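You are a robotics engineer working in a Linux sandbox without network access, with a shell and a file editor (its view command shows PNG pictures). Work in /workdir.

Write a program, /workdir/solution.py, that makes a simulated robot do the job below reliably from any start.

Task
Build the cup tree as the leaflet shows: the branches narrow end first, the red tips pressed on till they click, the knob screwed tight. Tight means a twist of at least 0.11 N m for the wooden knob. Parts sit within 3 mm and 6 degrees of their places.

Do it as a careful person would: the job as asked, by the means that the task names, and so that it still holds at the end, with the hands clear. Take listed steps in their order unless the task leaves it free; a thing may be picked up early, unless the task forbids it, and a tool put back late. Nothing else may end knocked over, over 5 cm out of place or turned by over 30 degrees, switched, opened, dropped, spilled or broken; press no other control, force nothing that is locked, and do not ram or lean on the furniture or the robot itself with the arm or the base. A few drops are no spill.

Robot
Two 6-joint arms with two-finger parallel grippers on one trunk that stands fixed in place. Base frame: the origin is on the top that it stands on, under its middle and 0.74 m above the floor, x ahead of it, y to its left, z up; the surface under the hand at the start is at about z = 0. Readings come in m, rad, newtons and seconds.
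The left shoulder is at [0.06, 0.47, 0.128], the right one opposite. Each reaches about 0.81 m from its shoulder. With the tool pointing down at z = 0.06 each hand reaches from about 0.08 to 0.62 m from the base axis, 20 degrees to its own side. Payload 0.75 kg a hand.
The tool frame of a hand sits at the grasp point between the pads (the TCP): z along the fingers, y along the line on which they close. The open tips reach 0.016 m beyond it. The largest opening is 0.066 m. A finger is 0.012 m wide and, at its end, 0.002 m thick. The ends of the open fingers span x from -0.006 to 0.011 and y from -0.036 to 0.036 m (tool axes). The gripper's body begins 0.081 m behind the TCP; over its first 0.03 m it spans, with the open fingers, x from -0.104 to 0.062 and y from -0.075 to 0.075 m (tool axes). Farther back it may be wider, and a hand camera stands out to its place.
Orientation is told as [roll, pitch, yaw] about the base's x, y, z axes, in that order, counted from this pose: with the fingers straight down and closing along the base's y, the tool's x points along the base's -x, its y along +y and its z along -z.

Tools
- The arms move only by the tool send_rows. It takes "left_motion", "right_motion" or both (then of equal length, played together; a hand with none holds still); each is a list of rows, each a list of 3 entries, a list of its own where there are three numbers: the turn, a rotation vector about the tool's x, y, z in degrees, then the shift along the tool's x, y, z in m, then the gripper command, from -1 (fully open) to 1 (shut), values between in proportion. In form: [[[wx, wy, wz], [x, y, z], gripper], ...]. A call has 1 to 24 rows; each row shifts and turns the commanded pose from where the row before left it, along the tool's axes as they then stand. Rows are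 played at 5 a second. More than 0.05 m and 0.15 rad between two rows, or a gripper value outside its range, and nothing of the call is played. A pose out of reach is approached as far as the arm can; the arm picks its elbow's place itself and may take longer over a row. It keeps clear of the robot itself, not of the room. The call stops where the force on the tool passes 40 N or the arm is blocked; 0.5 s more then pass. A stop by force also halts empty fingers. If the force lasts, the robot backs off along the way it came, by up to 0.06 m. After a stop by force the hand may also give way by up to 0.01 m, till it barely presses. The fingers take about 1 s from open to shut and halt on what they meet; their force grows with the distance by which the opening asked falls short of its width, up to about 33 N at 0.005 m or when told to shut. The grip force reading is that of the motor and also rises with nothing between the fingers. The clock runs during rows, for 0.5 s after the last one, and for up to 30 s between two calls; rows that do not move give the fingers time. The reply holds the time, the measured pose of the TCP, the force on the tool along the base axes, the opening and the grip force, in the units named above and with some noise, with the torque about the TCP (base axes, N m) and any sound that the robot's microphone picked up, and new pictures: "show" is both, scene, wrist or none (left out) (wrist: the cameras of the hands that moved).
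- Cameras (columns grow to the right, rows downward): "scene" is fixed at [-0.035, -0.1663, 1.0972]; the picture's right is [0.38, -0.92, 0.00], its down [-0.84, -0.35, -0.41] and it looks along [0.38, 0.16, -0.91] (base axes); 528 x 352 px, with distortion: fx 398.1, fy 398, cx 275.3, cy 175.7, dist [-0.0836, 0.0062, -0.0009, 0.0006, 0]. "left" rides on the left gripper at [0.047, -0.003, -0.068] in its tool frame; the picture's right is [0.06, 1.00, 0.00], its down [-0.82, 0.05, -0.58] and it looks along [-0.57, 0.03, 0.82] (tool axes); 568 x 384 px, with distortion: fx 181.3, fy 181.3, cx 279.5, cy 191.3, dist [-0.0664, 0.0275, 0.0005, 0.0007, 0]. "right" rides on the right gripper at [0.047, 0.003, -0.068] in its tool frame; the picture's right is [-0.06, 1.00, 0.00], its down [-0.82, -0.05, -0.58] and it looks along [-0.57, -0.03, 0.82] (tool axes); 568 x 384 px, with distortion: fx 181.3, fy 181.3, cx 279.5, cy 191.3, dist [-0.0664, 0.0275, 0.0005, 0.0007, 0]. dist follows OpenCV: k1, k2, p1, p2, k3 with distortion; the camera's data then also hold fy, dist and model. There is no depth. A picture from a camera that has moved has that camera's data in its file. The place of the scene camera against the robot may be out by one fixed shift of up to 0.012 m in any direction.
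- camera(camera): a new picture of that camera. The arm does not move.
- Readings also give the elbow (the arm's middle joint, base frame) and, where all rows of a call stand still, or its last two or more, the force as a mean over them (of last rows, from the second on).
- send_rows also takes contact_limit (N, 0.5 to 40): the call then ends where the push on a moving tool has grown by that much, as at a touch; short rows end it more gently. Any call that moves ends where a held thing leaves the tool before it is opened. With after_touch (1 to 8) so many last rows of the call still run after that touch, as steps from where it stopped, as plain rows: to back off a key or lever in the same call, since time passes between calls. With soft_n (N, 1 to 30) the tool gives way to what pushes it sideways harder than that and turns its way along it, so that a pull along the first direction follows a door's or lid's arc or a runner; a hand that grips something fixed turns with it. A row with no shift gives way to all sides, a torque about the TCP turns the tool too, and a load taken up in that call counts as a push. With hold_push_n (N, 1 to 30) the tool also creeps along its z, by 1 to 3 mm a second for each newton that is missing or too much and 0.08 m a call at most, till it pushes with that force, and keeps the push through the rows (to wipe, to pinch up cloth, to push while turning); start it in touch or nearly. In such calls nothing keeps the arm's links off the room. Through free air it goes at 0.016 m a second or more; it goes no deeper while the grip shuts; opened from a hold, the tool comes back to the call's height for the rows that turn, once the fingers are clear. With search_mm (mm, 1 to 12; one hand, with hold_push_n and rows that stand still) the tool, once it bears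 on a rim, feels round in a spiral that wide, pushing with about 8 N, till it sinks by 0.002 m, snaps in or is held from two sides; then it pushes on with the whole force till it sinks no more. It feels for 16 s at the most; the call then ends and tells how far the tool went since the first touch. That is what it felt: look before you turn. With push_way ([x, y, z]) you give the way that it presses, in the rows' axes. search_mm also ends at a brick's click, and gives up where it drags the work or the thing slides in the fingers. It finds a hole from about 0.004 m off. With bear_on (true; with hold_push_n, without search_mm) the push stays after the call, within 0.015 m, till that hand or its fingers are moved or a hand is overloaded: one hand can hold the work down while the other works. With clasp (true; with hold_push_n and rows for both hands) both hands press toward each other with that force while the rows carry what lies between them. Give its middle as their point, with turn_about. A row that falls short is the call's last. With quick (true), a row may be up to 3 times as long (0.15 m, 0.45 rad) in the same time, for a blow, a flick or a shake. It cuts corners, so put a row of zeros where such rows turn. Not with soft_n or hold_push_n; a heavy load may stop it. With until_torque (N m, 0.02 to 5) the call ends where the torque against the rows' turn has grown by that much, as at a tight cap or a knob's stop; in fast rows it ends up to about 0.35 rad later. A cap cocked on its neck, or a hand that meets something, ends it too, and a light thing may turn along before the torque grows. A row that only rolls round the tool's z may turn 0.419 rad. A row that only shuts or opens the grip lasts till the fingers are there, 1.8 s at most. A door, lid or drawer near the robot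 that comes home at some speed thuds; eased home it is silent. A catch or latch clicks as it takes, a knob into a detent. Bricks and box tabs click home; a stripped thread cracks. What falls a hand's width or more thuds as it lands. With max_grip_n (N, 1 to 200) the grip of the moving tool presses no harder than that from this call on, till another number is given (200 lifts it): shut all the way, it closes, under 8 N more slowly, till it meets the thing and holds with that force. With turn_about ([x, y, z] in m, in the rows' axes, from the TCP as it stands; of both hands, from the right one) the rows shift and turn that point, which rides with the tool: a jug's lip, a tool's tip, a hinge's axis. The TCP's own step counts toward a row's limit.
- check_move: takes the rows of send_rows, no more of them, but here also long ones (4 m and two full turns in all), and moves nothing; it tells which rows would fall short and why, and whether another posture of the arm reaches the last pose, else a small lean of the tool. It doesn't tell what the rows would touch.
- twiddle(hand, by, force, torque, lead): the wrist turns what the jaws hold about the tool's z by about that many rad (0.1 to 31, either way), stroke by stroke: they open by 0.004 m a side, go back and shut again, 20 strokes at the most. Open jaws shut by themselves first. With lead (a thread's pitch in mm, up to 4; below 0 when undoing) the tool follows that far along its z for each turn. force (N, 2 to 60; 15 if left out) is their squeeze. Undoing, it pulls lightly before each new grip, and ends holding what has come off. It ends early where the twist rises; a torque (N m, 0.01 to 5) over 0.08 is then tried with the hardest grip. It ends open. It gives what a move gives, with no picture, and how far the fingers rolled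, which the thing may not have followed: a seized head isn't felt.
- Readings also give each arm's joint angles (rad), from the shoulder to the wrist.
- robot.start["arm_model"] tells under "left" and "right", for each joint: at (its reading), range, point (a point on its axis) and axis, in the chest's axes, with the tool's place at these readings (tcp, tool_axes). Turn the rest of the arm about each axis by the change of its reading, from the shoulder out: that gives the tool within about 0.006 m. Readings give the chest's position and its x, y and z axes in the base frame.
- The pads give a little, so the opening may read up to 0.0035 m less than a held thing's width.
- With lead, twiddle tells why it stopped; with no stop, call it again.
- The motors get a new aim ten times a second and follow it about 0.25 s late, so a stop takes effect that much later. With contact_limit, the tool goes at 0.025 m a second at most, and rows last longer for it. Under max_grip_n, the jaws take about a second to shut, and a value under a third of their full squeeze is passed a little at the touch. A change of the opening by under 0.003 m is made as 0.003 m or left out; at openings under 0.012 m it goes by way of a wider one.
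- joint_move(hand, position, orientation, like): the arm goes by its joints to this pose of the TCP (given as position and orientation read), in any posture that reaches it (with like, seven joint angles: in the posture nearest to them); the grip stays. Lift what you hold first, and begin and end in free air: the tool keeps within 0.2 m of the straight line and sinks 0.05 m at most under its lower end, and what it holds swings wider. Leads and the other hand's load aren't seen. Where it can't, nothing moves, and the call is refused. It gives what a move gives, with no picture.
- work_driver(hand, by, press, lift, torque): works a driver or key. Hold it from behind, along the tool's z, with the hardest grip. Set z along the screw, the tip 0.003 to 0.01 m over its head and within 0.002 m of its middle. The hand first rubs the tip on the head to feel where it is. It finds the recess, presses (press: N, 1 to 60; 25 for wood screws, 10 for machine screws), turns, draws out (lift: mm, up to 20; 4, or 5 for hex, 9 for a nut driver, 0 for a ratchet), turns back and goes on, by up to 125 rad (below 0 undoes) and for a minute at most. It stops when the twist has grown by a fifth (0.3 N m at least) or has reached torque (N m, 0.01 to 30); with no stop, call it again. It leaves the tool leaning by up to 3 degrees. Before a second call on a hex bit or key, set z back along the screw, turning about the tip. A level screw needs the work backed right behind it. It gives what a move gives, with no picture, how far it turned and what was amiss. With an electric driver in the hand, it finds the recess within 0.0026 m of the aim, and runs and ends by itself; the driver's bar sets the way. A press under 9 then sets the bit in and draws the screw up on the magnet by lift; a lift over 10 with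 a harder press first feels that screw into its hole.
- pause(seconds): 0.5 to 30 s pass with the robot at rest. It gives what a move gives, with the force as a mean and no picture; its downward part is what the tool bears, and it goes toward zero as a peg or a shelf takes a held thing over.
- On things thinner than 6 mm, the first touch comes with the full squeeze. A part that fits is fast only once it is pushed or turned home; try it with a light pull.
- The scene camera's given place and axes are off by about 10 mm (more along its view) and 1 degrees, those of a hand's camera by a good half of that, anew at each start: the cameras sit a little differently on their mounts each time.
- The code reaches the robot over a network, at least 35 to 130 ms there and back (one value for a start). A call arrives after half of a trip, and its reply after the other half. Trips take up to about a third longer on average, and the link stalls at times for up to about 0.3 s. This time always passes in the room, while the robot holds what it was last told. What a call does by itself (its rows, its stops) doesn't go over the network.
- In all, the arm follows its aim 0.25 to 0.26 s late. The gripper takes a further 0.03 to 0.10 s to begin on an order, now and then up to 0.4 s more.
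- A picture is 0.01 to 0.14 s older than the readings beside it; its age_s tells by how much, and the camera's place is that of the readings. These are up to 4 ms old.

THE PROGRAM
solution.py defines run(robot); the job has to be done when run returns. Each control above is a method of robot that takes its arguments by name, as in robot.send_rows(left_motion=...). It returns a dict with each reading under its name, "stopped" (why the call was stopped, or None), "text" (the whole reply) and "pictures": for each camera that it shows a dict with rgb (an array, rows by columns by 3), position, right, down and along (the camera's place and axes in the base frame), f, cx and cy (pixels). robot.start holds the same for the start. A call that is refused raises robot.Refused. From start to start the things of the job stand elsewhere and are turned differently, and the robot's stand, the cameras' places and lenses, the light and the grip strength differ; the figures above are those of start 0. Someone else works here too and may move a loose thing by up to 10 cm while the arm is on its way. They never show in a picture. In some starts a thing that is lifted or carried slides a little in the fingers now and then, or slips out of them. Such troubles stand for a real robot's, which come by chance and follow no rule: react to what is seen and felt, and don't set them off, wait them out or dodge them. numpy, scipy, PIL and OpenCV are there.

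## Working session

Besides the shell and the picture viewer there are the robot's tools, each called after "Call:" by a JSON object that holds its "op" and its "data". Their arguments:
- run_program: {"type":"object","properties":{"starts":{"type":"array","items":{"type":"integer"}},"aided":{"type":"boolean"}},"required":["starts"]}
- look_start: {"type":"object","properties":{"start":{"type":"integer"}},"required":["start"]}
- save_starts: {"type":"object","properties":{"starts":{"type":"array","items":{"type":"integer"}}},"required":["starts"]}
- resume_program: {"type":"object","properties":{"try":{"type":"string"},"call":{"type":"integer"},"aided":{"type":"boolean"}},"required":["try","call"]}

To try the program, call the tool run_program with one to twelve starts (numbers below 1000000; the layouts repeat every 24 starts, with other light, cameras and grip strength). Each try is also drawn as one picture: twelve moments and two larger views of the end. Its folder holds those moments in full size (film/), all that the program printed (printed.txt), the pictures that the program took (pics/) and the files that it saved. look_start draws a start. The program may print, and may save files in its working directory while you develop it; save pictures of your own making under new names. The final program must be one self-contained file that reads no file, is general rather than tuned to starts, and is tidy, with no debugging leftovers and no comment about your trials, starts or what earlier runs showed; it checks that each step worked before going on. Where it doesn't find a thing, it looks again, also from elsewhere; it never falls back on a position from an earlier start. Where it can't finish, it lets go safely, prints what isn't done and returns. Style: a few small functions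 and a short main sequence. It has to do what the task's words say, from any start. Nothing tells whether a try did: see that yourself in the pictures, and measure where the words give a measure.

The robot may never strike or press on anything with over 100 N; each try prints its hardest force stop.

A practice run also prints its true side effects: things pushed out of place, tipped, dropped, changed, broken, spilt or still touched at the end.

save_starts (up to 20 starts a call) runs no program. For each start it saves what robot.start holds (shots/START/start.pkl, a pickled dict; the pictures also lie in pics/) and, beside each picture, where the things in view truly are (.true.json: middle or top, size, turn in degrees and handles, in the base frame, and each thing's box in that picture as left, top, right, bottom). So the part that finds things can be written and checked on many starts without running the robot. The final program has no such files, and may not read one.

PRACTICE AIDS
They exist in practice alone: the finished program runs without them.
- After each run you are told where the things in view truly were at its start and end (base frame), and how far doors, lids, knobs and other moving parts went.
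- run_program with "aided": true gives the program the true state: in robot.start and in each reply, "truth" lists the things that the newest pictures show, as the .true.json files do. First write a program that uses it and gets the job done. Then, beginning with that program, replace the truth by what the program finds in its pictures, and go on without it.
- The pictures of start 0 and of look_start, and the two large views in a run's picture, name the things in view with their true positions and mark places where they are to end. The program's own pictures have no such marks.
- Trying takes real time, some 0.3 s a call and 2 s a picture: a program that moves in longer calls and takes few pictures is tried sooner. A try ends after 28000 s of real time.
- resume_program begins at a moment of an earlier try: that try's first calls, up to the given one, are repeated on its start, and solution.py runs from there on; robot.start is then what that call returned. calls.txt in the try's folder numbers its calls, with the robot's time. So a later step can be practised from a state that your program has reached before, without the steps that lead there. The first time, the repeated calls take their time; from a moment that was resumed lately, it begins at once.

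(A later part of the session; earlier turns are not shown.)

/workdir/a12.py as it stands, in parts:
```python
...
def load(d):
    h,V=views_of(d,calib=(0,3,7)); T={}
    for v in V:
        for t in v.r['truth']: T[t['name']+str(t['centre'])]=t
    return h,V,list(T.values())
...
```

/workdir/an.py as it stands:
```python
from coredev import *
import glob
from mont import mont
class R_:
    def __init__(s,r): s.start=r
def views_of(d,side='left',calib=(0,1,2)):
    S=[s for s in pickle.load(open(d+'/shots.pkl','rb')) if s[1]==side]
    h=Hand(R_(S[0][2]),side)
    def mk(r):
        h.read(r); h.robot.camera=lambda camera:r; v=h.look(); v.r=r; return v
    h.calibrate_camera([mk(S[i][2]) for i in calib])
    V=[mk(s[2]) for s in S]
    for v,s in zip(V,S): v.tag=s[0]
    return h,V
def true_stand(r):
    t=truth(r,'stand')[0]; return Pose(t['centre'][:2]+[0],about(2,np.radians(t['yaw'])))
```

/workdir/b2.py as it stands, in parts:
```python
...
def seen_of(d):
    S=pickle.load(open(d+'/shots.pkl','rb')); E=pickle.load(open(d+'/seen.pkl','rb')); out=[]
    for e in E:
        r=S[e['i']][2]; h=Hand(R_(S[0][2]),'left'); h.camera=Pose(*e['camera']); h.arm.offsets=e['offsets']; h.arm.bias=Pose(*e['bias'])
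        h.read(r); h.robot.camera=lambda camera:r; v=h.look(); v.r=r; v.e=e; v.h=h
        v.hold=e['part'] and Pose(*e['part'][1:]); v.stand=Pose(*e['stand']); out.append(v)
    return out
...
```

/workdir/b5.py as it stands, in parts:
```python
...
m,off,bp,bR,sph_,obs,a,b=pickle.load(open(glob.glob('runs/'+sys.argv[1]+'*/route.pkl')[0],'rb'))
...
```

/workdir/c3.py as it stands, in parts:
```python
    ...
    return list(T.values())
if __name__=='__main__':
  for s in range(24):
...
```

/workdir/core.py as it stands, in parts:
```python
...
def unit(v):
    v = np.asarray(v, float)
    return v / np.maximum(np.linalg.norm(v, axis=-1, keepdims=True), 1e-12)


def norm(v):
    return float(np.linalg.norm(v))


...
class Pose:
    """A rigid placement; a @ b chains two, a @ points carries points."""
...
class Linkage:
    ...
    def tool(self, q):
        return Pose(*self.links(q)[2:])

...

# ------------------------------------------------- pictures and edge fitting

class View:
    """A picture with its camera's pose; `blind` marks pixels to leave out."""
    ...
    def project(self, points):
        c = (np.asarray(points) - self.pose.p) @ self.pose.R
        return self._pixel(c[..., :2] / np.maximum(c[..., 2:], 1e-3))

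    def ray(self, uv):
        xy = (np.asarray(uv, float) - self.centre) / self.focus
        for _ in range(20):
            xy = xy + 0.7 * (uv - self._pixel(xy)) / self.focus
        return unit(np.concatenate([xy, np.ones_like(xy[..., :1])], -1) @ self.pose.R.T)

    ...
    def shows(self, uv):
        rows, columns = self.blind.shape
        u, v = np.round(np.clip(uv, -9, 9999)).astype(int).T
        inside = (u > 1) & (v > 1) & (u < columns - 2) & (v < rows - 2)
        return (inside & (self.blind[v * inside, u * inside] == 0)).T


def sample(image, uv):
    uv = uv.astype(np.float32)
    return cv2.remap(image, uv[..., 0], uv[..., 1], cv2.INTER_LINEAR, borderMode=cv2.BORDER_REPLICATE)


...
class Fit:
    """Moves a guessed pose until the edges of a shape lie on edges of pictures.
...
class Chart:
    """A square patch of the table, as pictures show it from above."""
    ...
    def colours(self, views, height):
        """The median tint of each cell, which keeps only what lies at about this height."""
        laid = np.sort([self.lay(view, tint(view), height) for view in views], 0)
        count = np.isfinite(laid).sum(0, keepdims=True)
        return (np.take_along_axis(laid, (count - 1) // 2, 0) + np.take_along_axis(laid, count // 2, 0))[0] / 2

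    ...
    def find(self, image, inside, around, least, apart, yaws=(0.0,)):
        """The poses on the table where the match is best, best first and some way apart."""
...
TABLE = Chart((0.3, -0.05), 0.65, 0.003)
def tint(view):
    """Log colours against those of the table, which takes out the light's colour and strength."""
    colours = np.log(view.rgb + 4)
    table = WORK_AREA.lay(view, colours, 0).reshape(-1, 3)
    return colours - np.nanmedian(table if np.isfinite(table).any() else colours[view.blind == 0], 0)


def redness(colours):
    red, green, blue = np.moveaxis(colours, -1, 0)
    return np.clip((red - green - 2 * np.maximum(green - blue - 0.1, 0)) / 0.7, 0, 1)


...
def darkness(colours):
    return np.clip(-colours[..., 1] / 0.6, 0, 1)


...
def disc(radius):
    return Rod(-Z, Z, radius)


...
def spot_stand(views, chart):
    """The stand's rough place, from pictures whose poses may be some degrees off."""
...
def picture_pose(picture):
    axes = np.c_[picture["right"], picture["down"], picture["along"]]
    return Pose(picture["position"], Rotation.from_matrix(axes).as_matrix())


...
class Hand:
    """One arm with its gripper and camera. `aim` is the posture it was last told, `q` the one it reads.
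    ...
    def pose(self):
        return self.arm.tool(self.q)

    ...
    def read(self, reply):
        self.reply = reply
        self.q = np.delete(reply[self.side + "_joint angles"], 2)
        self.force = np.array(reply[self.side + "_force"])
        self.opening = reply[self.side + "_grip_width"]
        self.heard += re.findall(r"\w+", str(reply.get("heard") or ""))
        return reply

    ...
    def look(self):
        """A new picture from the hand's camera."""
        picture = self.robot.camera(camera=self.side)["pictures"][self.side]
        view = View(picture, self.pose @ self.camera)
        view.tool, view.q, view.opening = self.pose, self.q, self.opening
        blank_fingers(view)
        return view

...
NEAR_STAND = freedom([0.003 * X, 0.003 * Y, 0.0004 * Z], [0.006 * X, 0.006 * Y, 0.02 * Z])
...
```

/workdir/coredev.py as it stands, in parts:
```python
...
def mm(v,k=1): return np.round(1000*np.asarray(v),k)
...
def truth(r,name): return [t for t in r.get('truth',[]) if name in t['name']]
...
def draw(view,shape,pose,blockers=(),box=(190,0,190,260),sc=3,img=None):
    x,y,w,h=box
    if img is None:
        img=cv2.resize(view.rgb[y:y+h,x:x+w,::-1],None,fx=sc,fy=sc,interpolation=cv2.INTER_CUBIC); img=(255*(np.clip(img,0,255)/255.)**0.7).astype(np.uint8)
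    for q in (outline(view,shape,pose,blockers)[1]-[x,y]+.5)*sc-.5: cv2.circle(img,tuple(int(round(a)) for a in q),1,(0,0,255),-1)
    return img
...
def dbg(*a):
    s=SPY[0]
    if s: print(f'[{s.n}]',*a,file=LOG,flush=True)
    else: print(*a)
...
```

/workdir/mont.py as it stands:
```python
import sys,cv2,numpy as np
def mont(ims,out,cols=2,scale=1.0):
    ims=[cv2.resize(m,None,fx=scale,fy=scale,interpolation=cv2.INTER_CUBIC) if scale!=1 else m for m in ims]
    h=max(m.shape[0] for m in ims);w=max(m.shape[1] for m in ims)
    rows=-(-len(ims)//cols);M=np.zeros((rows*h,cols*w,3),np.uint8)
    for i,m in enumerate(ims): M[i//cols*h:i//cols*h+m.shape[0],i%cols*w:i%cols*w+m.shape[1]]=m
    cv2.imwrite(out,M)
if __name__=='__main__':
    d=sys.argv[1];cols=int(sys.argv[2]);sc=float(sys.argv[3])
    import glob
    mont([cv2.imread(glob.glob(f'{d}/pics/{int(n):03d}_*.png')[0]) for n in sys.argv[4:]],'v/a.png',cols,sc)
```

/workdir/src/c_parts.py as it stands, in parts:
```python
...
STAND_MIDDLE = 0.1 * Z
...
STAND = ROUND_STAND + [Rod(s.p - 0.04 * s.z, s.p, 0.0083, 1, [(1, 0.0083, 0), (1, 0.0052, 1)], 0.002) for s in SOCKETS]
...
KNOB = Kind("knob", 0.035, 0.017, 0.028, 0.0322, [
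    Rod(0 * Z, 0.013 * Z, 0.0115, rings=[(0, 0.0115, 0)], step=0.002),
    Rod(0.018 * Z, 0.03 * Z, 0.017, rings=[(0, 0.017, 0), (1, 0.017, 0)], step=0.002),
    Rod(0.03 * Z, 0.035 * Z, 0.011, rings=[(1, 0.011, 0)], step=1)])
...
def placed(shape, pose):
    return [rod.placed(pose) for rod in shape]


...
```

Call:
{"op": "run_program", "data": {"starts": [14,16,1,18], "aided": true}}

```text
start 14: the program ran to its end; ended at 1101 s after 961 calls; force stops 0; side effects: none; picture: runs/035_start14/film.png
truly, at the start (base frame, m): cup tree stand middle [0.367, 0.032, 0.106], turned -83.0 degrees; steel branch middle [0.272, 0.252, 0.051], turned -92.0 degrees; steel branch middle [0.318, 0.25, 0.051], turned -92.0 degrees; steel branch middle [0.364, 0.249, 0.051], turned -92.0 degrees; steel branch middle [0.41, 0.247, 0.051], turned -92.0 degrees; red tip cap middle [0.264, 0.071, 0.01], turned 105.0 degrees; red tip cap middle [0.211, 0.078, 0.01], turned 128.0 degrees; red tip cap middle [0.124, -0.069, 0.01], turned 7.0 degrees; red tip cap middle [0.374, -0.097, 0.01], turned -66.0 degrees; wooden knob middle [0.418, 0.165, 0.018], turned -123.0 degrees; wooden branch holder middle [0.341, 0.25, 0.012], turned -2.0 degrees; leaflet middle [0.614, 0.226, 0.133], turned -97.0 degrees; long bright tube middle [0.291, -0.28, 0.022], turned -90.0 degrees; long bright tube middle [0.26, -0.28, 0.022], turned -90.0 degrees; long bright tube middle [0.322, -0.28, 0.022], turned -90.0 degrees; long bright tube middle [0.229, -0.28, 0.022], turned -90.0 degrees
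truly, at the end (base frame, m): cup tree stand middle [0.366, 0.033, 0.106], turned -82.0 degrees; steel branch middle [0.268, 0.254, 0.051], turned -92.0 degrees; steel branch middle [0.358, 0.082, 0.116], turned 42.0 degrees; steel branch middle [0.36, 0.25, 0.051], turned -92.0 degrees; steel branch middle [0.316, 0.026, 0.171], turned 113.0 degrees; red tip cap middle [0.264, 0.071, 0.01], turned 105.0 degrees; red tip cap middle [0.211, 0.078, 0.01], turned 128.0 degrees; red tip cap middle [0.124, -0.069, 0.01], turned 7.0 degrees; red tip cap middle [0.374, -0.097, 0.01], turned -66.0 degrees; wooden knob middle [0.418, 0.165, 0.018], turned -123.0 degrees; white rack base middle [0.325, -0.55, 0.02], turned -90.0 degrees; long bright tube middle [0.291, -0.28, 0.022], turned -90.0 degrees; long bright tube middle [0.322, -0.28, 0.022], turned -90.0 degrees; long bright tube middle [0.26, -0.28, 0.022], turned -90.0 degrees; long bright tube middle [0.229, -0.28, 0.022], turned -90.0 degrees; black side rail middle [0.38, -0.29, 0.017], turned 0.0 degrees
Trouble: the stand does not go where it should
Trouble: the stand does not go where it should
Trouble: the stand does not go where it should
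Trouble: the stand does not go where it should
Trouble: the stand does not go where it should
Trouble: the stand does not go where it should
Trouble: the stand does not go where it should
Trouble: the stand does not go where it should
Trouble: the stand does not go where it should
Trouble: the stand does not go where it should
Not done: 2 of the branches not in, 4 of the red tips not pressed on, the knob not tight

start 16: the program ran to its end; ended at 1039 s after 589 calls; force stops 0; side effects: none; picture: runs/035_start16/film.png
truly, at the start (base frame, m): cup tree stand middle [0.222, 0.275, 0.106], turned -81.0 degrees; steel branch middle [0.261, 0.417, 0.051], turned -98.0 degrees; steel branch middle [0.306, 0.41, 0.051], turned -98.0 degrees; steel branch middle [0.352, 0.404, 0.051], turned -98.0 degrees; steel branch middle [0.397, 0.398, 0.051], turned -98.0 degrees; red tip cap middle [0.265, 0.076, 0.01], turned 37.0 degrees; red tip cap middle [0.268, 0.119, 0.01], turned 23.0 degrees; red tip cap middle [0.343, 0.185, 0.01], turned -40.0 degrees; red tip cap middle [0.461, 0.035, 0.01], turned -40.0 degrees; wooden knob middle [0.393, 0.153, 0.018], turned -85.0 degrees; wooden branch holder middle [0.329, 0.407, 0.012], turned -8.0 degrees; leaflet middle [0.602, 0.379, 0.133], turned -98.0 degrees; white rack base middle [0.325, -0.45, 0.02], turned -90.0 degrees; leaflet middle [0.629, -0.45, 0.133], turned -90.0 degrees; black side rail middle [0.38, -0.71, 0.017], turned 0.0 degrees; wooden tube cradle middle [0.26, -0.72, 0.011], turned -90.0 degrees
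truly, at the end (base frame, m): cup tree stand middle [0.223, 0.276, 0.106], turned -85.0 degrees; steel branch middle [0.272, 0.28, 0.171], turned -49.0 degrees; steel branch middle [0.173, 0.271, 0.171], turned 98.0 degrees; steel branch middle [0.219, 0.325, 0.116], turned 19.0 degrees; steel branch middle [0.227, 0.226, 0.116], turned -176.0 degrees; red tip cap middle [0.304, 0.283, 0.2], turned 98.0 degrees; red tip cap middle [0.229, 0.195, 0.145], turned -86.0 degrees; red tip cap middle [0.217, 0.357, 0.145], turned 14.0 degrees; red tip cap middle [0.142, 0.268, 0.2], turned -177.0 degrees; wooden knob middle [0.223, 0.276, 0.218], turned 40.0 degrees; white rack base middle [0.325, -0.45, 0.02], turned -90.0 degrees; wooden branch holder middle [0.323, 0.41, 0.012], turned -7.0 degrees; leaflet middle [0.602, 0.379, 0.133], turned -98.0 degrees; leaflet middle [0.629, -0.45, 0.133], turned -90.0 degrees; black side rail middle [0.38, -0.71, 0.017], turned 0.0 degrees; wooden tube cradle middle [0.26, -0.72, 0.011], turned -90.0 degrees
Trouble: no loose red tip is to be seen
The cup tree is built.

start 1: the program ran to its end; ended at 1169 s after 663 calls; force stops 0; side effects: none; picture: runs/035_start1/film.png
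truly, at the start (base frame, m): cup tree stand middle [0.164, 0.134, 0.106], turned 180.0 degrees; steel branch middle [0.308, 0.263, 0.051], turned -56.0 degrees; steel branch middle [0.347, 0.289, 0.051], turned -56.0 degrees; steel branch middle [0.385, 0.315, 0.051], turned -56.0 degrees; steel branch middle [0.423, 0.34, 0.051], turned -56.0 degrees; red tip cap middle [0.33, -0.01, 0.01], turned -56.0 degrees; red tip cap middle [0.257, 0.07, 0.01], turned 79.0 degrees; red tip cap middle [0.436, 0.173, 0.01], turned -134.0 degrees; red tip cap middle [0.231, -0.072, 0.01], turned -169.0 degrees; wooden knob middle [0.396, -0.104, 0.018], turned 3.0 degrees; white rack base middle [0.325, -0.55, 0.02], turned -90.0 degrees; wooden branch holder middle [0.366, 0.302, 0.012], turned 34.0 degrees; long bright tube middle [0.291, -0.28, 0.022], turned -90.0 degrees; long bright tube middle [0.322, -0.28, 0.022], turned -90.0 degrees; long bright tube middle [0.26, -0.28, 0.022], turned -90.0 degrees; long bright tube middle [0.229, -0.28, 0.022], turned -90.0 degrees
truly, at the end (base frame, m): cup tree stand middle [0.16, 0.142, 0.106], turned 160.0 degrees; steel branch middle [0.207, 0.125, 0.116], turned -75.0 degrees; steel branch middle [0.113, 0.158, 0.116], turned 106.0 degrees; steel branch middle [0.177, 0.189, 0.171], turned 14.0 degrees; steel branch middle [0.143, 0.095, 0.171], turned -166.0 degrees; red tip cap middle [0.237, 0.115, 0.145], turned -50.0 degrees; red tip cap middle [0.187, 0.218, 0.2], turned 127.0 degrees; red tip cap middle [0.084, 0.168, 0.145], turned 66.0 degrees; red tip cap middle [0.133, 0.065, 0.2], turned 136.0 degrees; wooden knob middle [0.16, 0.142, 0.218], turned -62.0 degrees; white rack base middle [0.325, -0.55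, 0.02], turned -90.0 degrees; long bright tube middle [0.291, -0.28, 0.022], turned -90.0 degrees; long bright tube middle [0.322, -0.28, 0.022], turned -90.0 degrees; wooden branch holder middle [0.357, 0.307, 0.012], turned 34.0 degrees; long bright tube middle [0.26, -0.28, 0.022], turned -90.0 degrees; long bright tube middle [0.229, -0.28, 0.022], turned -90.0 degrees
Trouble: no clear way for the arm
Trouble: the stand is not where it should be
The cup tree is built.

start 18: the program ran to its end; ended at 1000 s after 603 calls; force stops 0; side effects: none; picture: runs/035_start18/film.png
truly, at the start (base frame, m): cup tree stand middle [0.396, 0.23, 0.106], turned -88.0 degrees; steel branch middle [0.258, 0.374, 0.051], turned -88.0 degrees; steel branch middle [0.304, 0.376, 0.051], turned -88.0 degrees; steel branch middle [0.35, 0.378, 0.051], turned -88.0 degrees; steel branch middle [0.396, 0.38, 0.051], turned -88.0 degrees; red tip cap middle [0.23, 0.136, 0.01], turned 81.0 degrees; red tip cap middle [0.322, -0.05, 0.01], turned -140.0 degrees; red tip cap middle [0.221, 0.212, 0.01], turned -94.0 degrees; red tip cap middle [0.438, 0.062, 0.01], turned -89.0 degrees; wooden knob middle [0.391, 0.108, 0.018], turned -10.0 degrees; wooden branch holder middle [0.327, 0.377, 0.012], turned 2.0 degrees; white rack base middle [0.325, -0.5, 0.02], turned -90.0 degrees; long bright tube middle [0.291, -0.23, 0.022], turned -90.0 degrees; long bright tube middle [0.322, -0.23, 0.022], turned -90.0 degrees; long bright tube middle [0.26, -0.23, 0.022], turned -90.0 degrees; long bright tube middle [0.229, -0.23, 0.022], turned -90.0 degrees
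truly, at the end (base frame, m): cup tree stand middle [0.387, 0.234, 0.106], turned -92.0 degrees; steel branch middle [0.437, 0.232, 0.171], turned -57.0 degrees; steel branch middle [0.385, 0.184, 0.116], turned -149.0 degrees; steel branch middle [0.389, 0.283, 0.116], turned 15.0 degrees; steel branch middle [0.338, 0.236, 0.171], turned 100.0 degrees; red tip cap middle [0.468, 0.23, 0.2], turned 99.0 degrees; red tip cap middle [0.39, 0.315, 0.145], turned 0.0 degrees; red tip cap middle [0.384, 0.153, 0.145], turned -177.0 degrees; red tip cap middle [0.306, 0.238, 0.2], turned 99.0 degrees; wooden knob middle [0.387, 0.234, 0.218], turned 122.0 degrees; white rack base middle [0.325, -0.5, 0.02], turned -90.0 degrees; wooden branch holder middle [0.315, 0.378, 0.012], turned 2.0 degrees; long bright tube middle [0.291, -0.23, 0.022], turned -90.0 degrees; long bright tube middle [0.322, -0.23, 0.022], turned -90.0 degrees; long bright tube middle [0.26, -0.23, 0.022], turned -90.0 degrees; long bright tube middle [0.229, -0.23, 0.022], turned -90.0 degrees
The cup tree is built.
```

```bash
cd /workdir; cat > lg2.sh <<'E'
#!/bin/bash
# very short log
for d in $(ls -d runs/$1*); do echo "== $d"; grep -e 'Trouble' -e 'CLICK' -e '\] peck' -e '\] bring' -e 'twists' -e '\] fast' -e 'NOTE' -e 'Error' -e '\] tree' -e '\] expect' $d/dbg.txt | grep -v -e "heard: snap'" -e 'torque grew' | sed -e 's/  */ /g' -e 's/\[ /[/g' | cut -c1-${2:-130} | awk '{printf "%s | ", $0} END {print ""}'; done
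E
chmod +x lg2.sh; ./lg2.sh 035
```

```text
== runs/035_start1
[54] peck [-1.9 -0.3 -21.2] | [89] peck [-0.6 -1.3 -21. ] | [125] peck [0.2 -0.3 -20.7] | [143] expect [171. 136.8 0. ] 118.3 | [173] peck [-0.6 -0.5 -21.2] | [209] peck [1.3 -0.9 -10.2] | [226] CLICK 0 15 | [254] peck [-0.5 0.3 -12.2] | [274] CLICK 3 30 | [290] expect [171.3 137.9 0. ] 0.8 | [307] Trouble: no clear way for the arm | [336] Trouble: the stand is not where it should be | [359] tree [0.49, 0.67, 0.59, 0.44] | [375] peck [-1. -2.5 -8.9] | [396] CLICK 2 35 | [432] peck [1.5 1.7 -10.4] | [454] CLICK 1 30 | [455] bring right 20.0 | [525] peck [0.2 -0.5 3.3] | [528] fast False [-0.5 -1.8 4.1] -5.0 | [539] peck [0.2 -0.4 3.2] | [542] fast True [0.4 -0.7 -0.2] 1.8 | [622] twists [0. 0.06 0.13 0.12 0.18 0.11 0.1 0.12 0.07 0.19 0.18 0.16 0.25] -1.9 | [637] twists [0. -0.01 0.13 0.17 0.13 0.13 0.14 0.16 0.3 0.31] 2.55 | [662] tree [0.52, 0.49, 0.53, 0.49] | 
== runs/035_start14
[60] peck [-1.8 0.7 -20.8] | [104] peck [-1.6 -3.6 -20.1] | [120] expect [360.7 28.8 0. ] 98.2 | [134] expect [359.1 29.6 0. ] 97.8 | [148] expect [361. 27.4 0. ] 97.9 | [165] expect [360.4 29.2 0. ] 98.7 | [166] Trouble: the stand does not go where it should | [190] tree [0.76, 0.73, 0.22, 0.2] | [203] expect [360.2 28. 0. ] 98.9 | [218] expect [361.5 25.8 0. ] 99.0 | [231] expect [359.6 28.2 0. ] 98.3 | [249] expect [361.2 28.3 0. ] 97.4 | [250] Trouble: the stand does not go where it should | [274] tree [0.8, 0.75, 0.24, 0.26] | [293] expect [362. 27.1 0. ] 98.1 | [308] expect [359.6 29. 0. ] 98.3 | [322] expect [361.3 28.6 0. ] 98.5 | [337] expect [361. 26.6 0. ] 98.4 | [338] Trouble: the stand does not go where it should | [362] tree [0.76, 0.7, 0.21, 0.2] | [380] expect [362.3 25.8 0. ] 97.7 | [399] expect [361.2 28.6 0. ] 97.3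 | [416] expect [359.7 28.1 0. ] 97.7 | [432] expect [359.1 28.8 0. ] 97.8 | [433] Trouble: the stand does not go where it should | [457] tree [0.77, 0.73, 0.24, 0.22] | [475] expect [360. 30. 0.] 97.8 | [494] expect [362.4 28.7 0. ] 98.4 | [507] expect [359.5 28.6 0. ] 98.8 | [523] expect [362.9 26.8 0. ] 99.0 | [524] Trouble: the stand does not go where it should | [548] tree [0.77, 0.72, 0.19, 0.21] | [566] expect [361.6 26. 0. ] 99.2 | [579] expect [360.6 27.5 0. ] 98.9 | [595] expect [359.2 26.5 0. ] 98.0 | [610] expect [359.3 24.1 0. ] 98.2 | [611] Trouble: the stand does not go where it should | [635] tree [0.76, 0.73, 0.23, 0.21] | [655] expect [359.7 25.9 0. ] 97.2 | [670] expect [358.5 27.6 0. ] 97.2 | [683] expect [360.1 28.6 0. ] 97.3 | [696] expect [358.3 27.5 0. ] 97.5 | [697] Trouble: the stand does not go where it should | [721] tree [0.77, 0.71, 0.26, 0.18] | [737] expect [359.8 27.2 0. ] 97.7 | [755] expect [360.2 25. 0. ] 96.3 | [773] expect [360.6 26.3 0. ] 96.5 | [785] expect [359.8 28.8 0. ] 96.8 | [786] Trouble: the stand does not go where it should | [810] tree [0.79, 0.71, 0.22, 0.19] | [824] expect [360. 25.4 0. ] 95.9 | [840] expect [359.6 26.5 0. ] 96.0 | [857] expect [360.6 25.5 0. ] 96.0 | [874] expect [361.5 28.6 0. ] 95.9 | [875] Trouble: the stand does not go where it should | [899] tree [0.78, 0.71, 0.22, 0.23] | [916] expect [361.8 29. 0. ] 96.5 | [929] expect [360.3 29. 0. ] 97.0 | [943] expect [359.9 28.2 0. ] 97.4 | [957] expect [359.4 28.5 0. ] 97.4 | [958] Trouble: the stand does not go where it should | 
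== runs/035_start16
[58] peck [-0.9 0.2 -21. ] | [90] peck [-0.4 0.7 -21.3] | [128] peck [-1.5 -0.7 -20.9] | [166] peck [-1.9 -0.1 -21. ] | [198] peck [-0.4 1.1 -10.2] | [216] CLICK 2 15 | [249] peck [-1.1 0.7 -11.2] | [264] CLICK 0 15 | [265] Trouble: no loose red tip is to be seen | [291] tree [0.62, 0.76, 0.57, 0.65] | [321] peck [-0.6 -1.7 -2.2] | [335] peck [0.4 -1.1 -10.8] | [357] CLICK 1 35 | [386] peck [-1. -1.4 -0.8] | [395] peck [-0.4 -1.3 -0.9] | [405] peck [-0.8 -2.2 -1. ] | [419] peck [0.2 -1.7 -3.2] | [430] peck [-0.5 -1.1 -12.6] | [448] CLICK 3 20 | [478] peck [-0.1 -0.2 -2.9] | [481] fast True [0.6 -0.1 0.1] 3.7 | [562] twists [0. 0.08 0.13 0.13 0.1 0.16 0.09 0.13 0.14 0.13 0.36 0.22 0.34] 1.54 | [588] tree [0.61, 0.57, 0.56, 0.62] | 
== runs/035_start18
[58] peck [-0.4 0.1 -21.5] | [90] peck [-0.9 0.1 -22.5] | [124] peck [-1.2 0. -21.2] | [142] expect [391.2 230.6 0. ] 164.6 | [177] peck [-1.1 0.5 -20.5] | [207] peck [1.2 -2.6 -10.1] | [230] CLICK 0 40 | [260] peck [-0.4 -0.4 -12.6] | [279] CLICK 3 20 | [311] peck [0.5 -0. -10.5] | [331] CLICK 1 30 | [345] expect [392. 232.7 0. ] -102.8 | [375] peck [-1.3 0.4 -10.2] | [398] CLICK 2 35 | [414] expect [387.8 232.7 0. ] 91.7 | [415] bring left 35.0 | [478] peck [-0.2 -0.7 -2.6] | [481] fast True [0.4 0.2 -0.2] 3.9 | [564] twists [0. 0.05 0.08 0.11 0.07 0.15 0.16 0.11 0.17 0.14 0.17 0.18 0.16] 1.4 | [577] twists [0. -0.02 0.23 0.17 0.25 0.16 0.31 0.5 ] 2.6 | [602] tree [0.62, 0.52, 0.53, 0.63] | 
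```

```bash
cd /workdir && grep -h found runs/035_start16/dbg.txt | cut -c1-330; awk -F'[][]' '($2>=275 && $2<=359) || ($2>=512 && $2<=543)' runs/035_start1/dbg.txt | cut -c1-200 | grep -v '\] hold'; cat b5.py
```

```text
[23] found [('bra', 0.26, 0.424), ('bra', 0.306, 0.419), ('bra', 0.352, 0.414), ('bra', 0.398, 0.409), ('red', 0.274, 0.125), ('red', 0.349, 0.194), ('kno', 0.399, 0.163)] [[0.51, 0.39], [0.56, -0.45], [-0.04, -0.17], [0.53, 0.59]]
[291] found [('red', 0.271, 0.083), ('red', 0.469, 0.047), ('kno', 0.399, 0.163)] [[0.51, 0.4]]
[588] found [] [[0.51, 0.39]]
[275] stand 0.68 288 [-0.5 -0.1  0.3] [-0.3  0.4  0.3]
[275] tip 3 0.82 64 [ 2.2 -1.   1.4]
[275] colour [1.]
[275] yaws [4.6 1.7 2.1 2.3 2.3 2.3 2.3 0.  0.  0.  0.  2.1 2.3 2.3 2.3 2.3 2.3 2.3 4.5 4.  4.5 4.6 4.6 4.6]
[278] stand 0.61 336 [1.3 0.1 0.3] [-0.1  0.4  1. ]
[285] lifted [-1.5  4.6  2.7] 12.0 [ -2.1   6.4 -16.8] 0.0214 angle -118.4 shift [ 3.  -6.1  0. ] [ 1.25 -0.04  1.72 -0.    1.52  1.04]
[290] expect [171.3 137.9   0. ] 0.8
[291] locate 0.58 [170.3 139.4   0. ] 0.5
[291] handy {1: 2.3, 2: 2.31}
[295] see red tip 0.8 66 [ 6.1 -1.8 -1. ]
[297] see red tip 0.77 66 [-0.2 -0.4 -0.9]
[304] grip 0.017 spin 320.0 2.54
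[307] Trouble: no clear way for the arm
[336] locate 0.19 [222.1 124.1   0. ] -39.9
[336] Trouble: the stand is not where it should be
[359] locate 0.58 [169.3 140.5   0. ] -0.3
[359] tree [0.49, 0.67, 0.59, 0.44]
[359] colour [1. 1. 1. 1. 1. 1. 1.]
[359] colour [0.  0.  0.  0.  0.  0.1]
[359] colour [0. 0. 0. 0. 0. 0.]
[359] colour [1. 1. 1. 1. 1. 1.]
[359] colour [0. 0.]
[359] branches [0.21, 0.24, 0.28, 0.23]
[359] found [('red', 0.265, 0.068), ('kno', 0.403, -0.106)] [[0.53, 0.16], [0.54, -0.56], [0.23, -0.7]]
[359] handy {1: 2.3, 2: 2.31}
[515] stand 0.58 286 [ 0.9  0.1 -0.3] [-0.   0.  -0.2]
[517] stand 0.61 94 [ 0.9 -0.4  0. ] [ 0.6  0.3 -1. ]
[517] spot [0. 0. 0.]
[523] crept [ 0.4 -0.1  2.9]
[524]   feed 2.0 -0.4 [-0.6 -0.   0.4] [-1.1  0.4  0.2]
[525]   feed 4.0 -0.8 [-0.4  0.4  0.8] [-2.   2.7 -1. ]
[525] peck [ 0.2 -0.5  3.3]
[525] knob sunk -3.3 [-1.7  3.   0.5]
[526] stroke True [-0.3  3.4 -0.6] [-1.6  3.7  9.7] 0.03 -0.1 0.0322
[527] stroke True [-2.1  3.2 -3.4] [-1.2  1.6  3.7] 0.01 -2.5 0.0322
[528] fast False [-0.5 -1.8  4.1] -5.0
[530] spot [-0.2  0.8  0. ]
[537] crept [0.3 0.7 3.3]
[538]   feed 2.0 -1.1 [-0.1  0.1  1.1] [ 2.7 -2.7 -6.2]
[539]   feed 4.0 -0.7 [-0.4  0.3  0.7] [-0.5 -0.1 -5.6]
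[539] peck [ 0.2 -0.4  3.2]
[539] knob sunk -3.2 [0.8 1.7 5.3]
[540] stroke True [ 0.7  2.9 -1.6] [-1.6  3.4  4. ] -0.03 -0.09 0.0322
[541] stroke True [ 0.   0.1 -5.6] [ 1.3 -2.3 -0.7] 0.08 -2.49 0.0326
[542] fast True [ 0.4 -0.7 -0.2] 1.8
from an import *
import sys
m,off,bp,bR,sph_,obs,a,b=pickle.load(open(glob.glob('runs/'+sys.argv[1]+'*/route.pkl')[0],'rb'))
arm=Linkage('left' if m<0 else 'right'); arm.offsets=off; arm.bias=Pose(bp,bR)
S=Space(arm,load_things(obs),0.03); S.spheres=sph_
print(np.round(a,2),np.round(b,2),mm(arm.tool(a).p),mm(arm.tool(b).p),np.round(arm.tool(b).z,2),mm(S.clearance(np.array([a,b]))),arm.ease(a),arm.ease(b))
for q in (a,b):
    for t in S.obstacles:
        c=Space(arm,[t],0.03); c.spheres=sph_; c=c.clearance(q)[0]
        if c<0.02: print('  near',mm(c),dump_things([t])[0][:2],dump_things([t])[0][-1])
    p=arm.tool(q)
    for far in (.01,.02,.03,.07,.13):
        print(far,[ (lambda j: (round(arm.ease(j),2),None if j is None else mm(S.clearance(j))[0]))(arm.joints(p+far*w)) for w in (Z,-p.z,unit(Z-p.z))])
import time; t=time.time()
try: print(S.route(a,b))
except Trouble as e: print(e)
print(time.time()-t)
```

```bash
cd /workdir && python3 b5.py 035_start1 | cut -c1-220; awk -F'[][]' '($2>=455 && $2<=518)' runs/035_start1/dbg.txt | cut -c1-150 | grep -v '  feed'; cat > c5.py <<'E'
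from b2 import *
V=[v for v in seen_of('runs/035_start1') if v.e['part'] and v.e['part'][0]=='knob']
ims=[]
for v in V:
    ts=true_stand(v.r); tk=np.array(truth(v.r,'knob')[0]['centre']); ek=v.tool@v.hold@(0.0175*Z)
    f=Fit([(v,STAND,placed(KNOB.shape,v.tool@v.hold))],v.stand,v.stand@STAND_MIDDLE,NEAR_STAND)
    print('true',mm(tk-ts.p),'est',mm(ek-f.pose@(0.2*Z)+0.2*Z),mm(v.hold.p))
    im=draw(v,KNOB.shape,v.tool@v.hold,box=(170,60,220,260),sc=2.6); im=draw(v,STAND,f.pose,placed(KNOB.shape,v.tool@v.hold),box=(170,60,220,260),sc=2.6,img=im); ims.append(im)
mont(ims[:2],'v/a.png',2)
E
python3 c5.py
```

```text
[ 0.66  0.29  1.68  0.01  0.84 -0.06] [ 1.87 -0.02  1.82 -0.44  1.53 -1.21] [446.9 167.   98.1] [ 46.9 138.  182.3] [ 0.44  0.   -0.9 ] [43.3 25.3] 0.5883992510430991 0.6714791754703382
0.01 [(np.float64(0.62), np.float64(53.3)), (np.float64(0.61), np.float64(52.6)), (np.float64(0.61), np.float64(53.1))]
0.02 [(np.float64(0.65), np.float64(63.3)), (np.float64(0.63), np.float64(61.9)), (np.float64(0.64), np.float64(62.9))]
0.03 [(np.float64(0.68), np.float64(73.3)), (np.float64(0.66), np.float64(71.2)), (np.float64(0.67), np.float64(72.7))]
0.07 [(np.float64(0.8), np.float64(113.3)), (np.float64(0.75), np.float64(107.1)), (np.float64(0.78), np.float64(112.0))]
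0.13 [(np.float64(0.95), np.float64(140.0)), (np.float64(0.91), np.float64(146.7)), (np.float64(0.96), np.float64(154.3))]
0.01 [(np.float64(0.64), np.float64(25.3)), (np.float64(0.64), np.float64(25.3)), (np.float64(0.64), np.float64(25.3))]
0.02 [(np.float64(0.61), np.float64(25.3)), (np.float64(0.61), np.float64(25.2)), (np.float64(0.61), np.float64(25.3))]
0.03 [(np.float64(0.58), np.float64(25.3)), (np.float64(0.57), np.float64(25.2)), (np.float64(0.58), np.float64(25.2))]
0.07 [(np.float64(0.46), np.float64(25.3)), (np.float64(0.44), np.float64(25.1)), (np.float64(0.45), np.float64(25.2))]
0.13 [(np.float64(0.28), np.float64(25.3)), (np.float64(0.24), np.float64(24.9)), (np.float64(0.25), np.float64(25.1))]
[array([ 0.65673512,  0.04027991,  1.60343577,  0.00923327,  1.16419523, -0.05536998]), array([ 1.55475043, -0.25439925,  1.87378231, -0.46434659,  1.55834122, -1.56657439]), array([ 1.86508754, -0.01999757,  1.82328652,
12.332805633544922
[455] stand 0.64 272 [-0.1 -0.3  0.1] [-0.3  0.1 -0.8]
[455] tip 1 0.8 66 [ 2.5 -0.8  1.3]
[455] colour [1.]
[455] bring right 20.0
[474] calibrated 9 [ -0.  -1.  -5.   5.  -3. -24.] [162.9 142.2   0. ] 0.0
[474] helper -0.2 [  63.7 -472.9  128. ]
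[478] see knob 0.6 123 [0.8 0.3 1.7]
[480] see knob 0.62 127 [-0.6 -0.5  2.5]
[482] grip 0.0322 spin 50.0 3.05
[485] hold 0.52 0.52 0.52 1 [11.3  0.  31.9] [ 0.  0. -0.] 19.9
[487] hold 0.55 0.55 0.53 2 [11.4  0.1 31.6] [ 0.2  0.1 -0.3] 20.0
[504] see knob 0.53 108 [ 1.1 -0.1  1. ]
[506] see knob 0.56 110 [ 0.4 -0.7  1.2]
[510] grip 0.0322 spin 280.0 3.05
[513] hold 0.47 0.5 0.46 1 [ 0.1 -0.2 36.1] [ 0.8 -0.  -0.3] -0.4
[515] hold 0.42 0.58 0.58 1 [-4.2  0.2 35.7] [ 0.2 -0.  -0. ] -13.8
[515] stand 0.58 286 [ 0.9  0.1 -0.3] [-0.   0.  -0.2]
[517] hold 0.59 0.6 0.59 2 [-4.3  0.2 35.6] [-0.1  0.  -0.1] -14.0
[517] stand 0.61 94 [ 0.9 -0.4  0. ] [ 0.6  0.3 -1. ]
[517] spot [0. 0. 0.]
true [  2.  -1. 240.] est [  2.4   0.1 242.4] [-4.2  0.2 35.7]
true [  0.  -2. 239.] est [ -1.4  -1.2 239.6] [-4.3  0.2 35.6]
```

View /workdir/v/a.png

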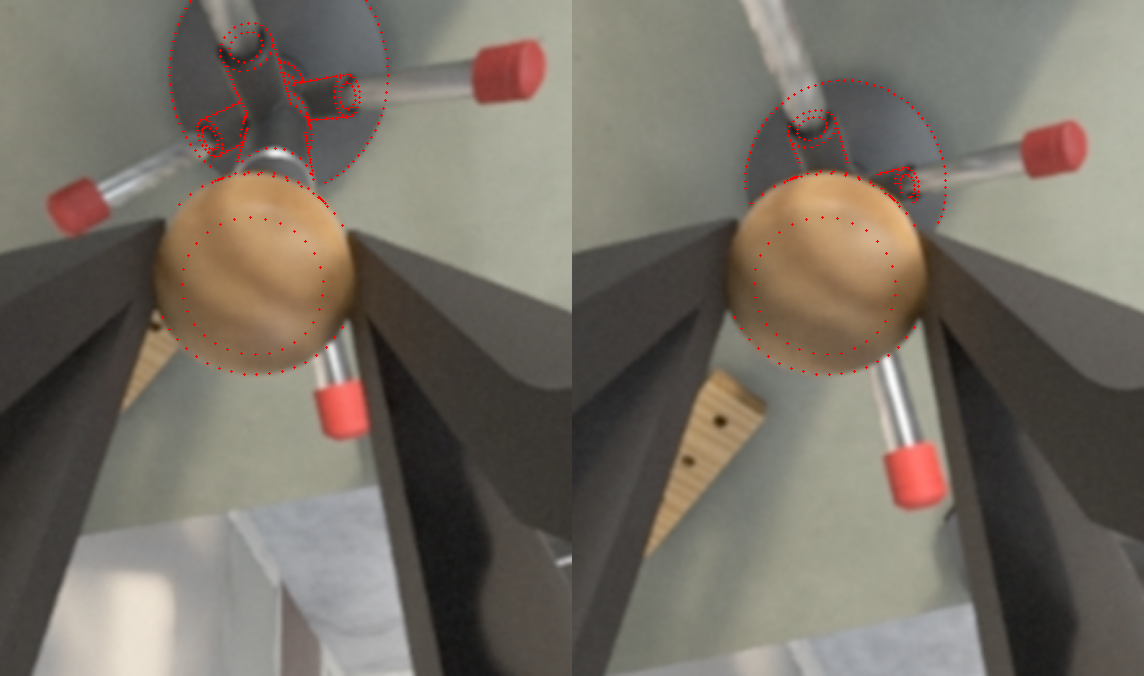

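```bash
cd /workdir && cat > c6.py <<'E'
from an import *
import sys
# close-ups of the knob with the model drawn at its true place (direction only, from picture pose)
out=[]
for d in sorted(glob.glob('runs/03[25]*')):
    S=pickle.load(open(d+'/shots.pkl','rb'))
    for i,(tag,cam,r) in enumerate(S):
        t=truth(r,'knob')
        if not t or t[0]['centre'][2]>.03: continue
        p=r['pictures'][cam]; v=View(p,picture_pose(p)); c=np.array(t[0]['centre']); e=v.pose.p-c; el=np.degrees(np.arcsin(e[2]/norm(e))); uv=v.project(c)
        if norm(e)<.2 and el<55 and 60<uv[0]<500 and 40<uv[1]<230: out.append((norm(e),el,d,i,uv,v))
out.sort(key=lambda o:o[0]+o[1]*.002); ims=[]
for n,el,d,i,uv,v in out[:8]:
    h=int(181*.036/n); m=cv2.getRectSubPix(v.rgb,(2*h,2*h),tuple(map(float,uv))); m=cv2.resize(m,(300,300),interpolation=cv2.INTER_CUBIC)[...,::-1].clip(0,255).astype(np.uint8).copy()
    cv2.putText(m,f'{n:.2f} el{el:.0f}',(2,12),0,.45,(0,255,255),1); ims.append(m); print(d,i,round(n,2),round(el))
mont(ims,'v/a.png',4)
E
python3 c6.py
```

```text
runs/035_start18 78 0.1 39
runs/035_start16 45 0.11 41
runs/035_start18 56 0.11 46
runs/035_start1 107 0.11 52
runs/035_start18 77 0.13 53
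runs/035_start16 44 0.14 52
runs/035_start16 46 0.15 53
runs/035_start16 75 0.2 35
```

View /workdir/v/a.png

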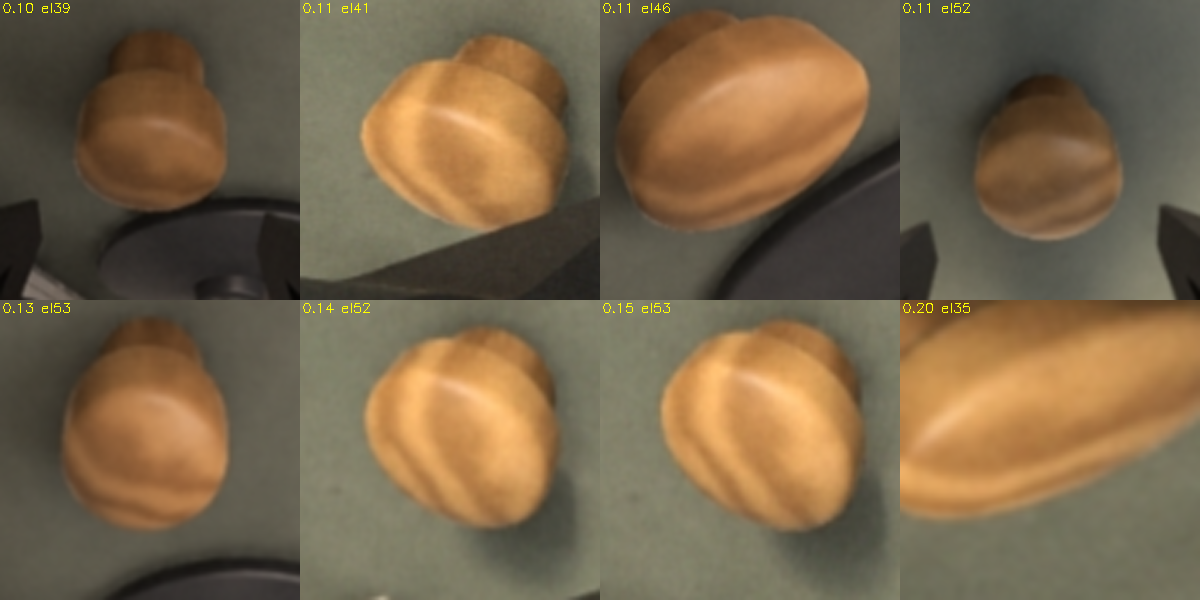

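```bash
cd /workdir && cat > c7.py <<'E'
from an import *
data=[]
for d in sorted(glob.glob('runs/03[25]*')):
    S=pickle.load(open(d+'/shots.pkl','rb')); e=pickle.load(open(d+'/seen.pkl','rb'))[0]
    h=Hand(R_(S[0][2]),'left'); h.camera=Pose(*e['camera']); h.arm.offsets=e['offsets']; h.arm.bias=Pose(*e['bias'])
    off=Pose(*e['first']).p-true_stand(S[5][2] if truth(S[5][2],'stand') else S[7][2]).p
    for i,(tag,cam,r) in enumerate(S):
        t=truth(r,'knob')
        if cam!='left' or not t or t[0]['centre'][2]>.03: continue
        h.read(r); h.robot.camera=lambda camera:r; v=h.look(); c=np.array(t[0]['centre'])+off; ee=v.pose.p-c; uv=v.project(c); el=np.degrees(np.arcsin(ee[2]/norm(ee)))
        if norm(ee)>.17 or not(60<uv[0]<500 and 40<uv[1]<300) or not v.shows(uv[None])[0]: continue
        big=cv2.resize(v.rgb,None,fx=3,fy=3,interpolation=cv2.INTER_CUBIC); s=big[...,0]-big[...,2]; p=(uv*3+1).astype(int)
        s=(big[...,0]-big[...,1]*.5-big[...,2]*.5)/(big.sum(2)+30); ref=np.median(s[p[1]-9:p[1]+9,p[0]-9:p[0]+9]); m=(s>ref*.45).astype(np.uint8)
        n,lab=cv2.connectedComponents(m); m=(lab==lab[p[1],p[0]]).astype(np.uint8); cs=max(cv2.findContours(m,cv2.RETR_EXTERNAL,cv2.CHAIN_APPROX_NONE)[0],key=len)[::4,0]; cs=(cs-1)/3.
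        cs=cs[v.shows(cs)]; rays=v.ray(cs)
        if len(cs)>40 and (np.linalg.norm(np.cross(rays,-ee),axis=1)<.03).all(): data.append((v.pose.p,rays,c*[1,1,0],el))
print(len(data),[round(d[3]) for d in data])
zs=np.array([0,6,12,14,16,18,20,23,26,29,31,33,34,35])/1000; zz=np.linspace(0,.035,71)
def res(x):
    r=np.interp(zz,zs,x[:len(zs)]); out=[np.diff(x[:len(zs)],2)*.3,[(x[:len(zs)].max()-.017)*30]]
    for k,(eye,rays,c,el) in enumerate(data):
        o=x[len(zs)+3*k:len(zs)+3*k+3]; t=(zz[None]+o[2]-eye[2])/rays[:,2:]; P=eye[:2]+t[...,None]*rays[:,None,:2]-c[:2]-o[:2]
        out+=[(np.linalg.norm(P,axis=2)-r).min(1)*-rays[:,2],[o[2]*1.5]]
    return np.concatenate(out)*1000
x0=np.r_[np.array([11.5,11.5,11.5,13,15,17,17,17,17,17,15,13,12,11])/1000,np.zeros(3*len(data))]
s=least_squares(res,x0,x_scale=.001,loss='soft_l1',f_scale=.3,max_nfev=40)
print(dict(zip(mm(zs).tolist(),mm(s.x[:len(zs)]).tolist())),np.abs(s.fun).mean(),mm(s.x[len(zs)+2::3]))
E
python3 c7.py
```

```text
18 [71, 65, 70, 65, 74, 69, 53, 43, 54, 72, 67, 58, 49, 57, 53, 41, 72, 68]
{0.0: 12.1, 6.0: 12.8, 12.0: 13.0, 14.0: 13.8, 16.0: 15.5, 18.0: 17.2, 20.0: 17.5, 23.0: 17.4, 26.0: 17.5, 29.0: 17.5, 31.0: 16.8, 33.0: 14.7, 34.0: 13.2, 35.0: 12.6} 0.1470879346076523 [-0.2 -0.6 -3.1 -2.8  0.8  2.5  2.1 -0.1  1.5  0.6  1.1  0.1 -0.2  0.3  0.  -0.1  0.7 -0. ]
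```

```bash
cd /workdir && cat > c8.py <<'E'
from an import *
import sys
def calibrated_views(d,lo,hi):
    S=pickle.load(open(d+'/shots.pkl','rb')); e=pickle.load(open(d+'/seen.pkl','rb'))[0]
    h=Hand(R_(S[0][2]),'left'); h.camera=Pose(*e['camera']); h.arm.offsets=e['offsets']; h.arm.bias=Pose(*e['bias']); V=[]
    for tag,cam,r in S:
        if cam=='left' and lo<=int(tag.split('#')[1])<=hi:
            h.read(r); h.robot.camera=lambda camera:r; V.append(h.look()); V[-1].r=r
    return V
if __name__=='__main__':
    V=calibrated_views('runs/035_start1',308,336); print(len(V))
    C=Chart((0.3, 0.05), 0.45, 0.005); print(spot_stand(V[:5],C).p,spot_stand(V,C).p)
    print([(np.round(p.p,3),round(p.score,2)) for p in C.find(darkness(C.colours(V,.005)),disc(.065),disc(.085),.15,.05)])
    ims=[cv2.resize(v.rgb[...,::-1].astype(np.uint8),None,fx=.6,fy=.6) for v in V[:5]]
    V=calibrated_views('runs/035_start16',0,23); red=redness(TABLE.colours(V,.012)); print([(np.round(p.p,3),round(p.score,2)) for p in TABLE.find(red,disc(.009),disc(.022),.15,.016)])
    for p in ([.271,.083,.012],[.469,.047,.012],[.274,.125,.012]): print([ (round(redness(sample(tint(v),v.project(np.array(p)[None,None]))).item(),1),round(unit(v.pose.p-p)[2],2)) for v in V if v.shows(v.project(np.array([p])))[0]])
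    m=np.nan_to_num(red)[170:300,190:320]; ims.append(cv2.resize(cv2.cvtColor((255*m).astype(np.uint8),cv2.COLOR_GRAY2BGR),ims[0].shape[1::-1]))
    mont(ims,'v/a.png',3)
E
python3 c8.py
```

```text
11
[0.19 0.13 0.  ] [0.175 0.14  0.   ]
[(array([0.175, 0.14 , 0.   ]), np.float32(0.63)), (array([-0.01 , -0.035,  0.   ]), np.float32(0.54)), (array([0.04, 0.43, 0.  ]), np.float32(0.44)), (array([ 0.065, -0.4  ,  0.   ]), np.float32(0.43)), (array([ 0.03 , -0.005,  0.   ]), np.float32(0.37)), (array([-0.065,  0.47 ,  0.   ]), np.float32(0.32)), (array([0.07, 0.39, 0.  ]), np.float32(0.26)), (array([ 0.27 , -0.175,  0.   ]), np.float32(0.23))]
[(array([0.274, 0.125, 0.   ]), np.float32(0.82)), (array([0.349, 0.194, 0.   ]), np.float32(0.8)), (array([0.271, 0.083, 0.   ]), np.float32(0.77)), (array([0.469, 0.047, 0.   ]), np.float32(0.69)), (array([-0.215,  0.458,  0.   ]), np.float32(0.36)), (array([0.511, 0.269, 0.   ]), np.float32(0.33)), (array([-0.23 ,  0.464,  0.   ]), np.float32(0.33)), (array([-0.263,  0.479,  0.   ]), np.float32(0.32))]
[(1.0, np.float64(0.78)), (1.0, np.float64(0.9)), (1.0, np.float64(0.88)), (1.0, np.float64(0.89)), (1.0, np.float64(0.72)), (1.0, np.float64(0.78)), (1.0, np.float64(0.64)), (1.0, np.float64(0.68))]
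[(1.0, np.float64(0.81)), (1.0, np.float64(0.88)), (1.0, np.float64(0.71)), (1.0, np.float64(0.73)), (1.0, np.float64(0.61)), (1.0, np.float64(0.75)), (1.0, np.float64(0.57)), (1.0, np.float64(0.52))]
[(1.0, np.float64(0.83)), (1.0, np.float64(0.93)), (1.0, np.float64(0.9)), (1.0, np.float64(0.92)), (1.0, np.float64(0.95)), (0.2, np.float64(0.76)), (1.0, np.float64(0.94)), (1.0, np.float64(0.83)), (1.0, np.float64(0.68)), (1.0, np.float64(0.7))]
```

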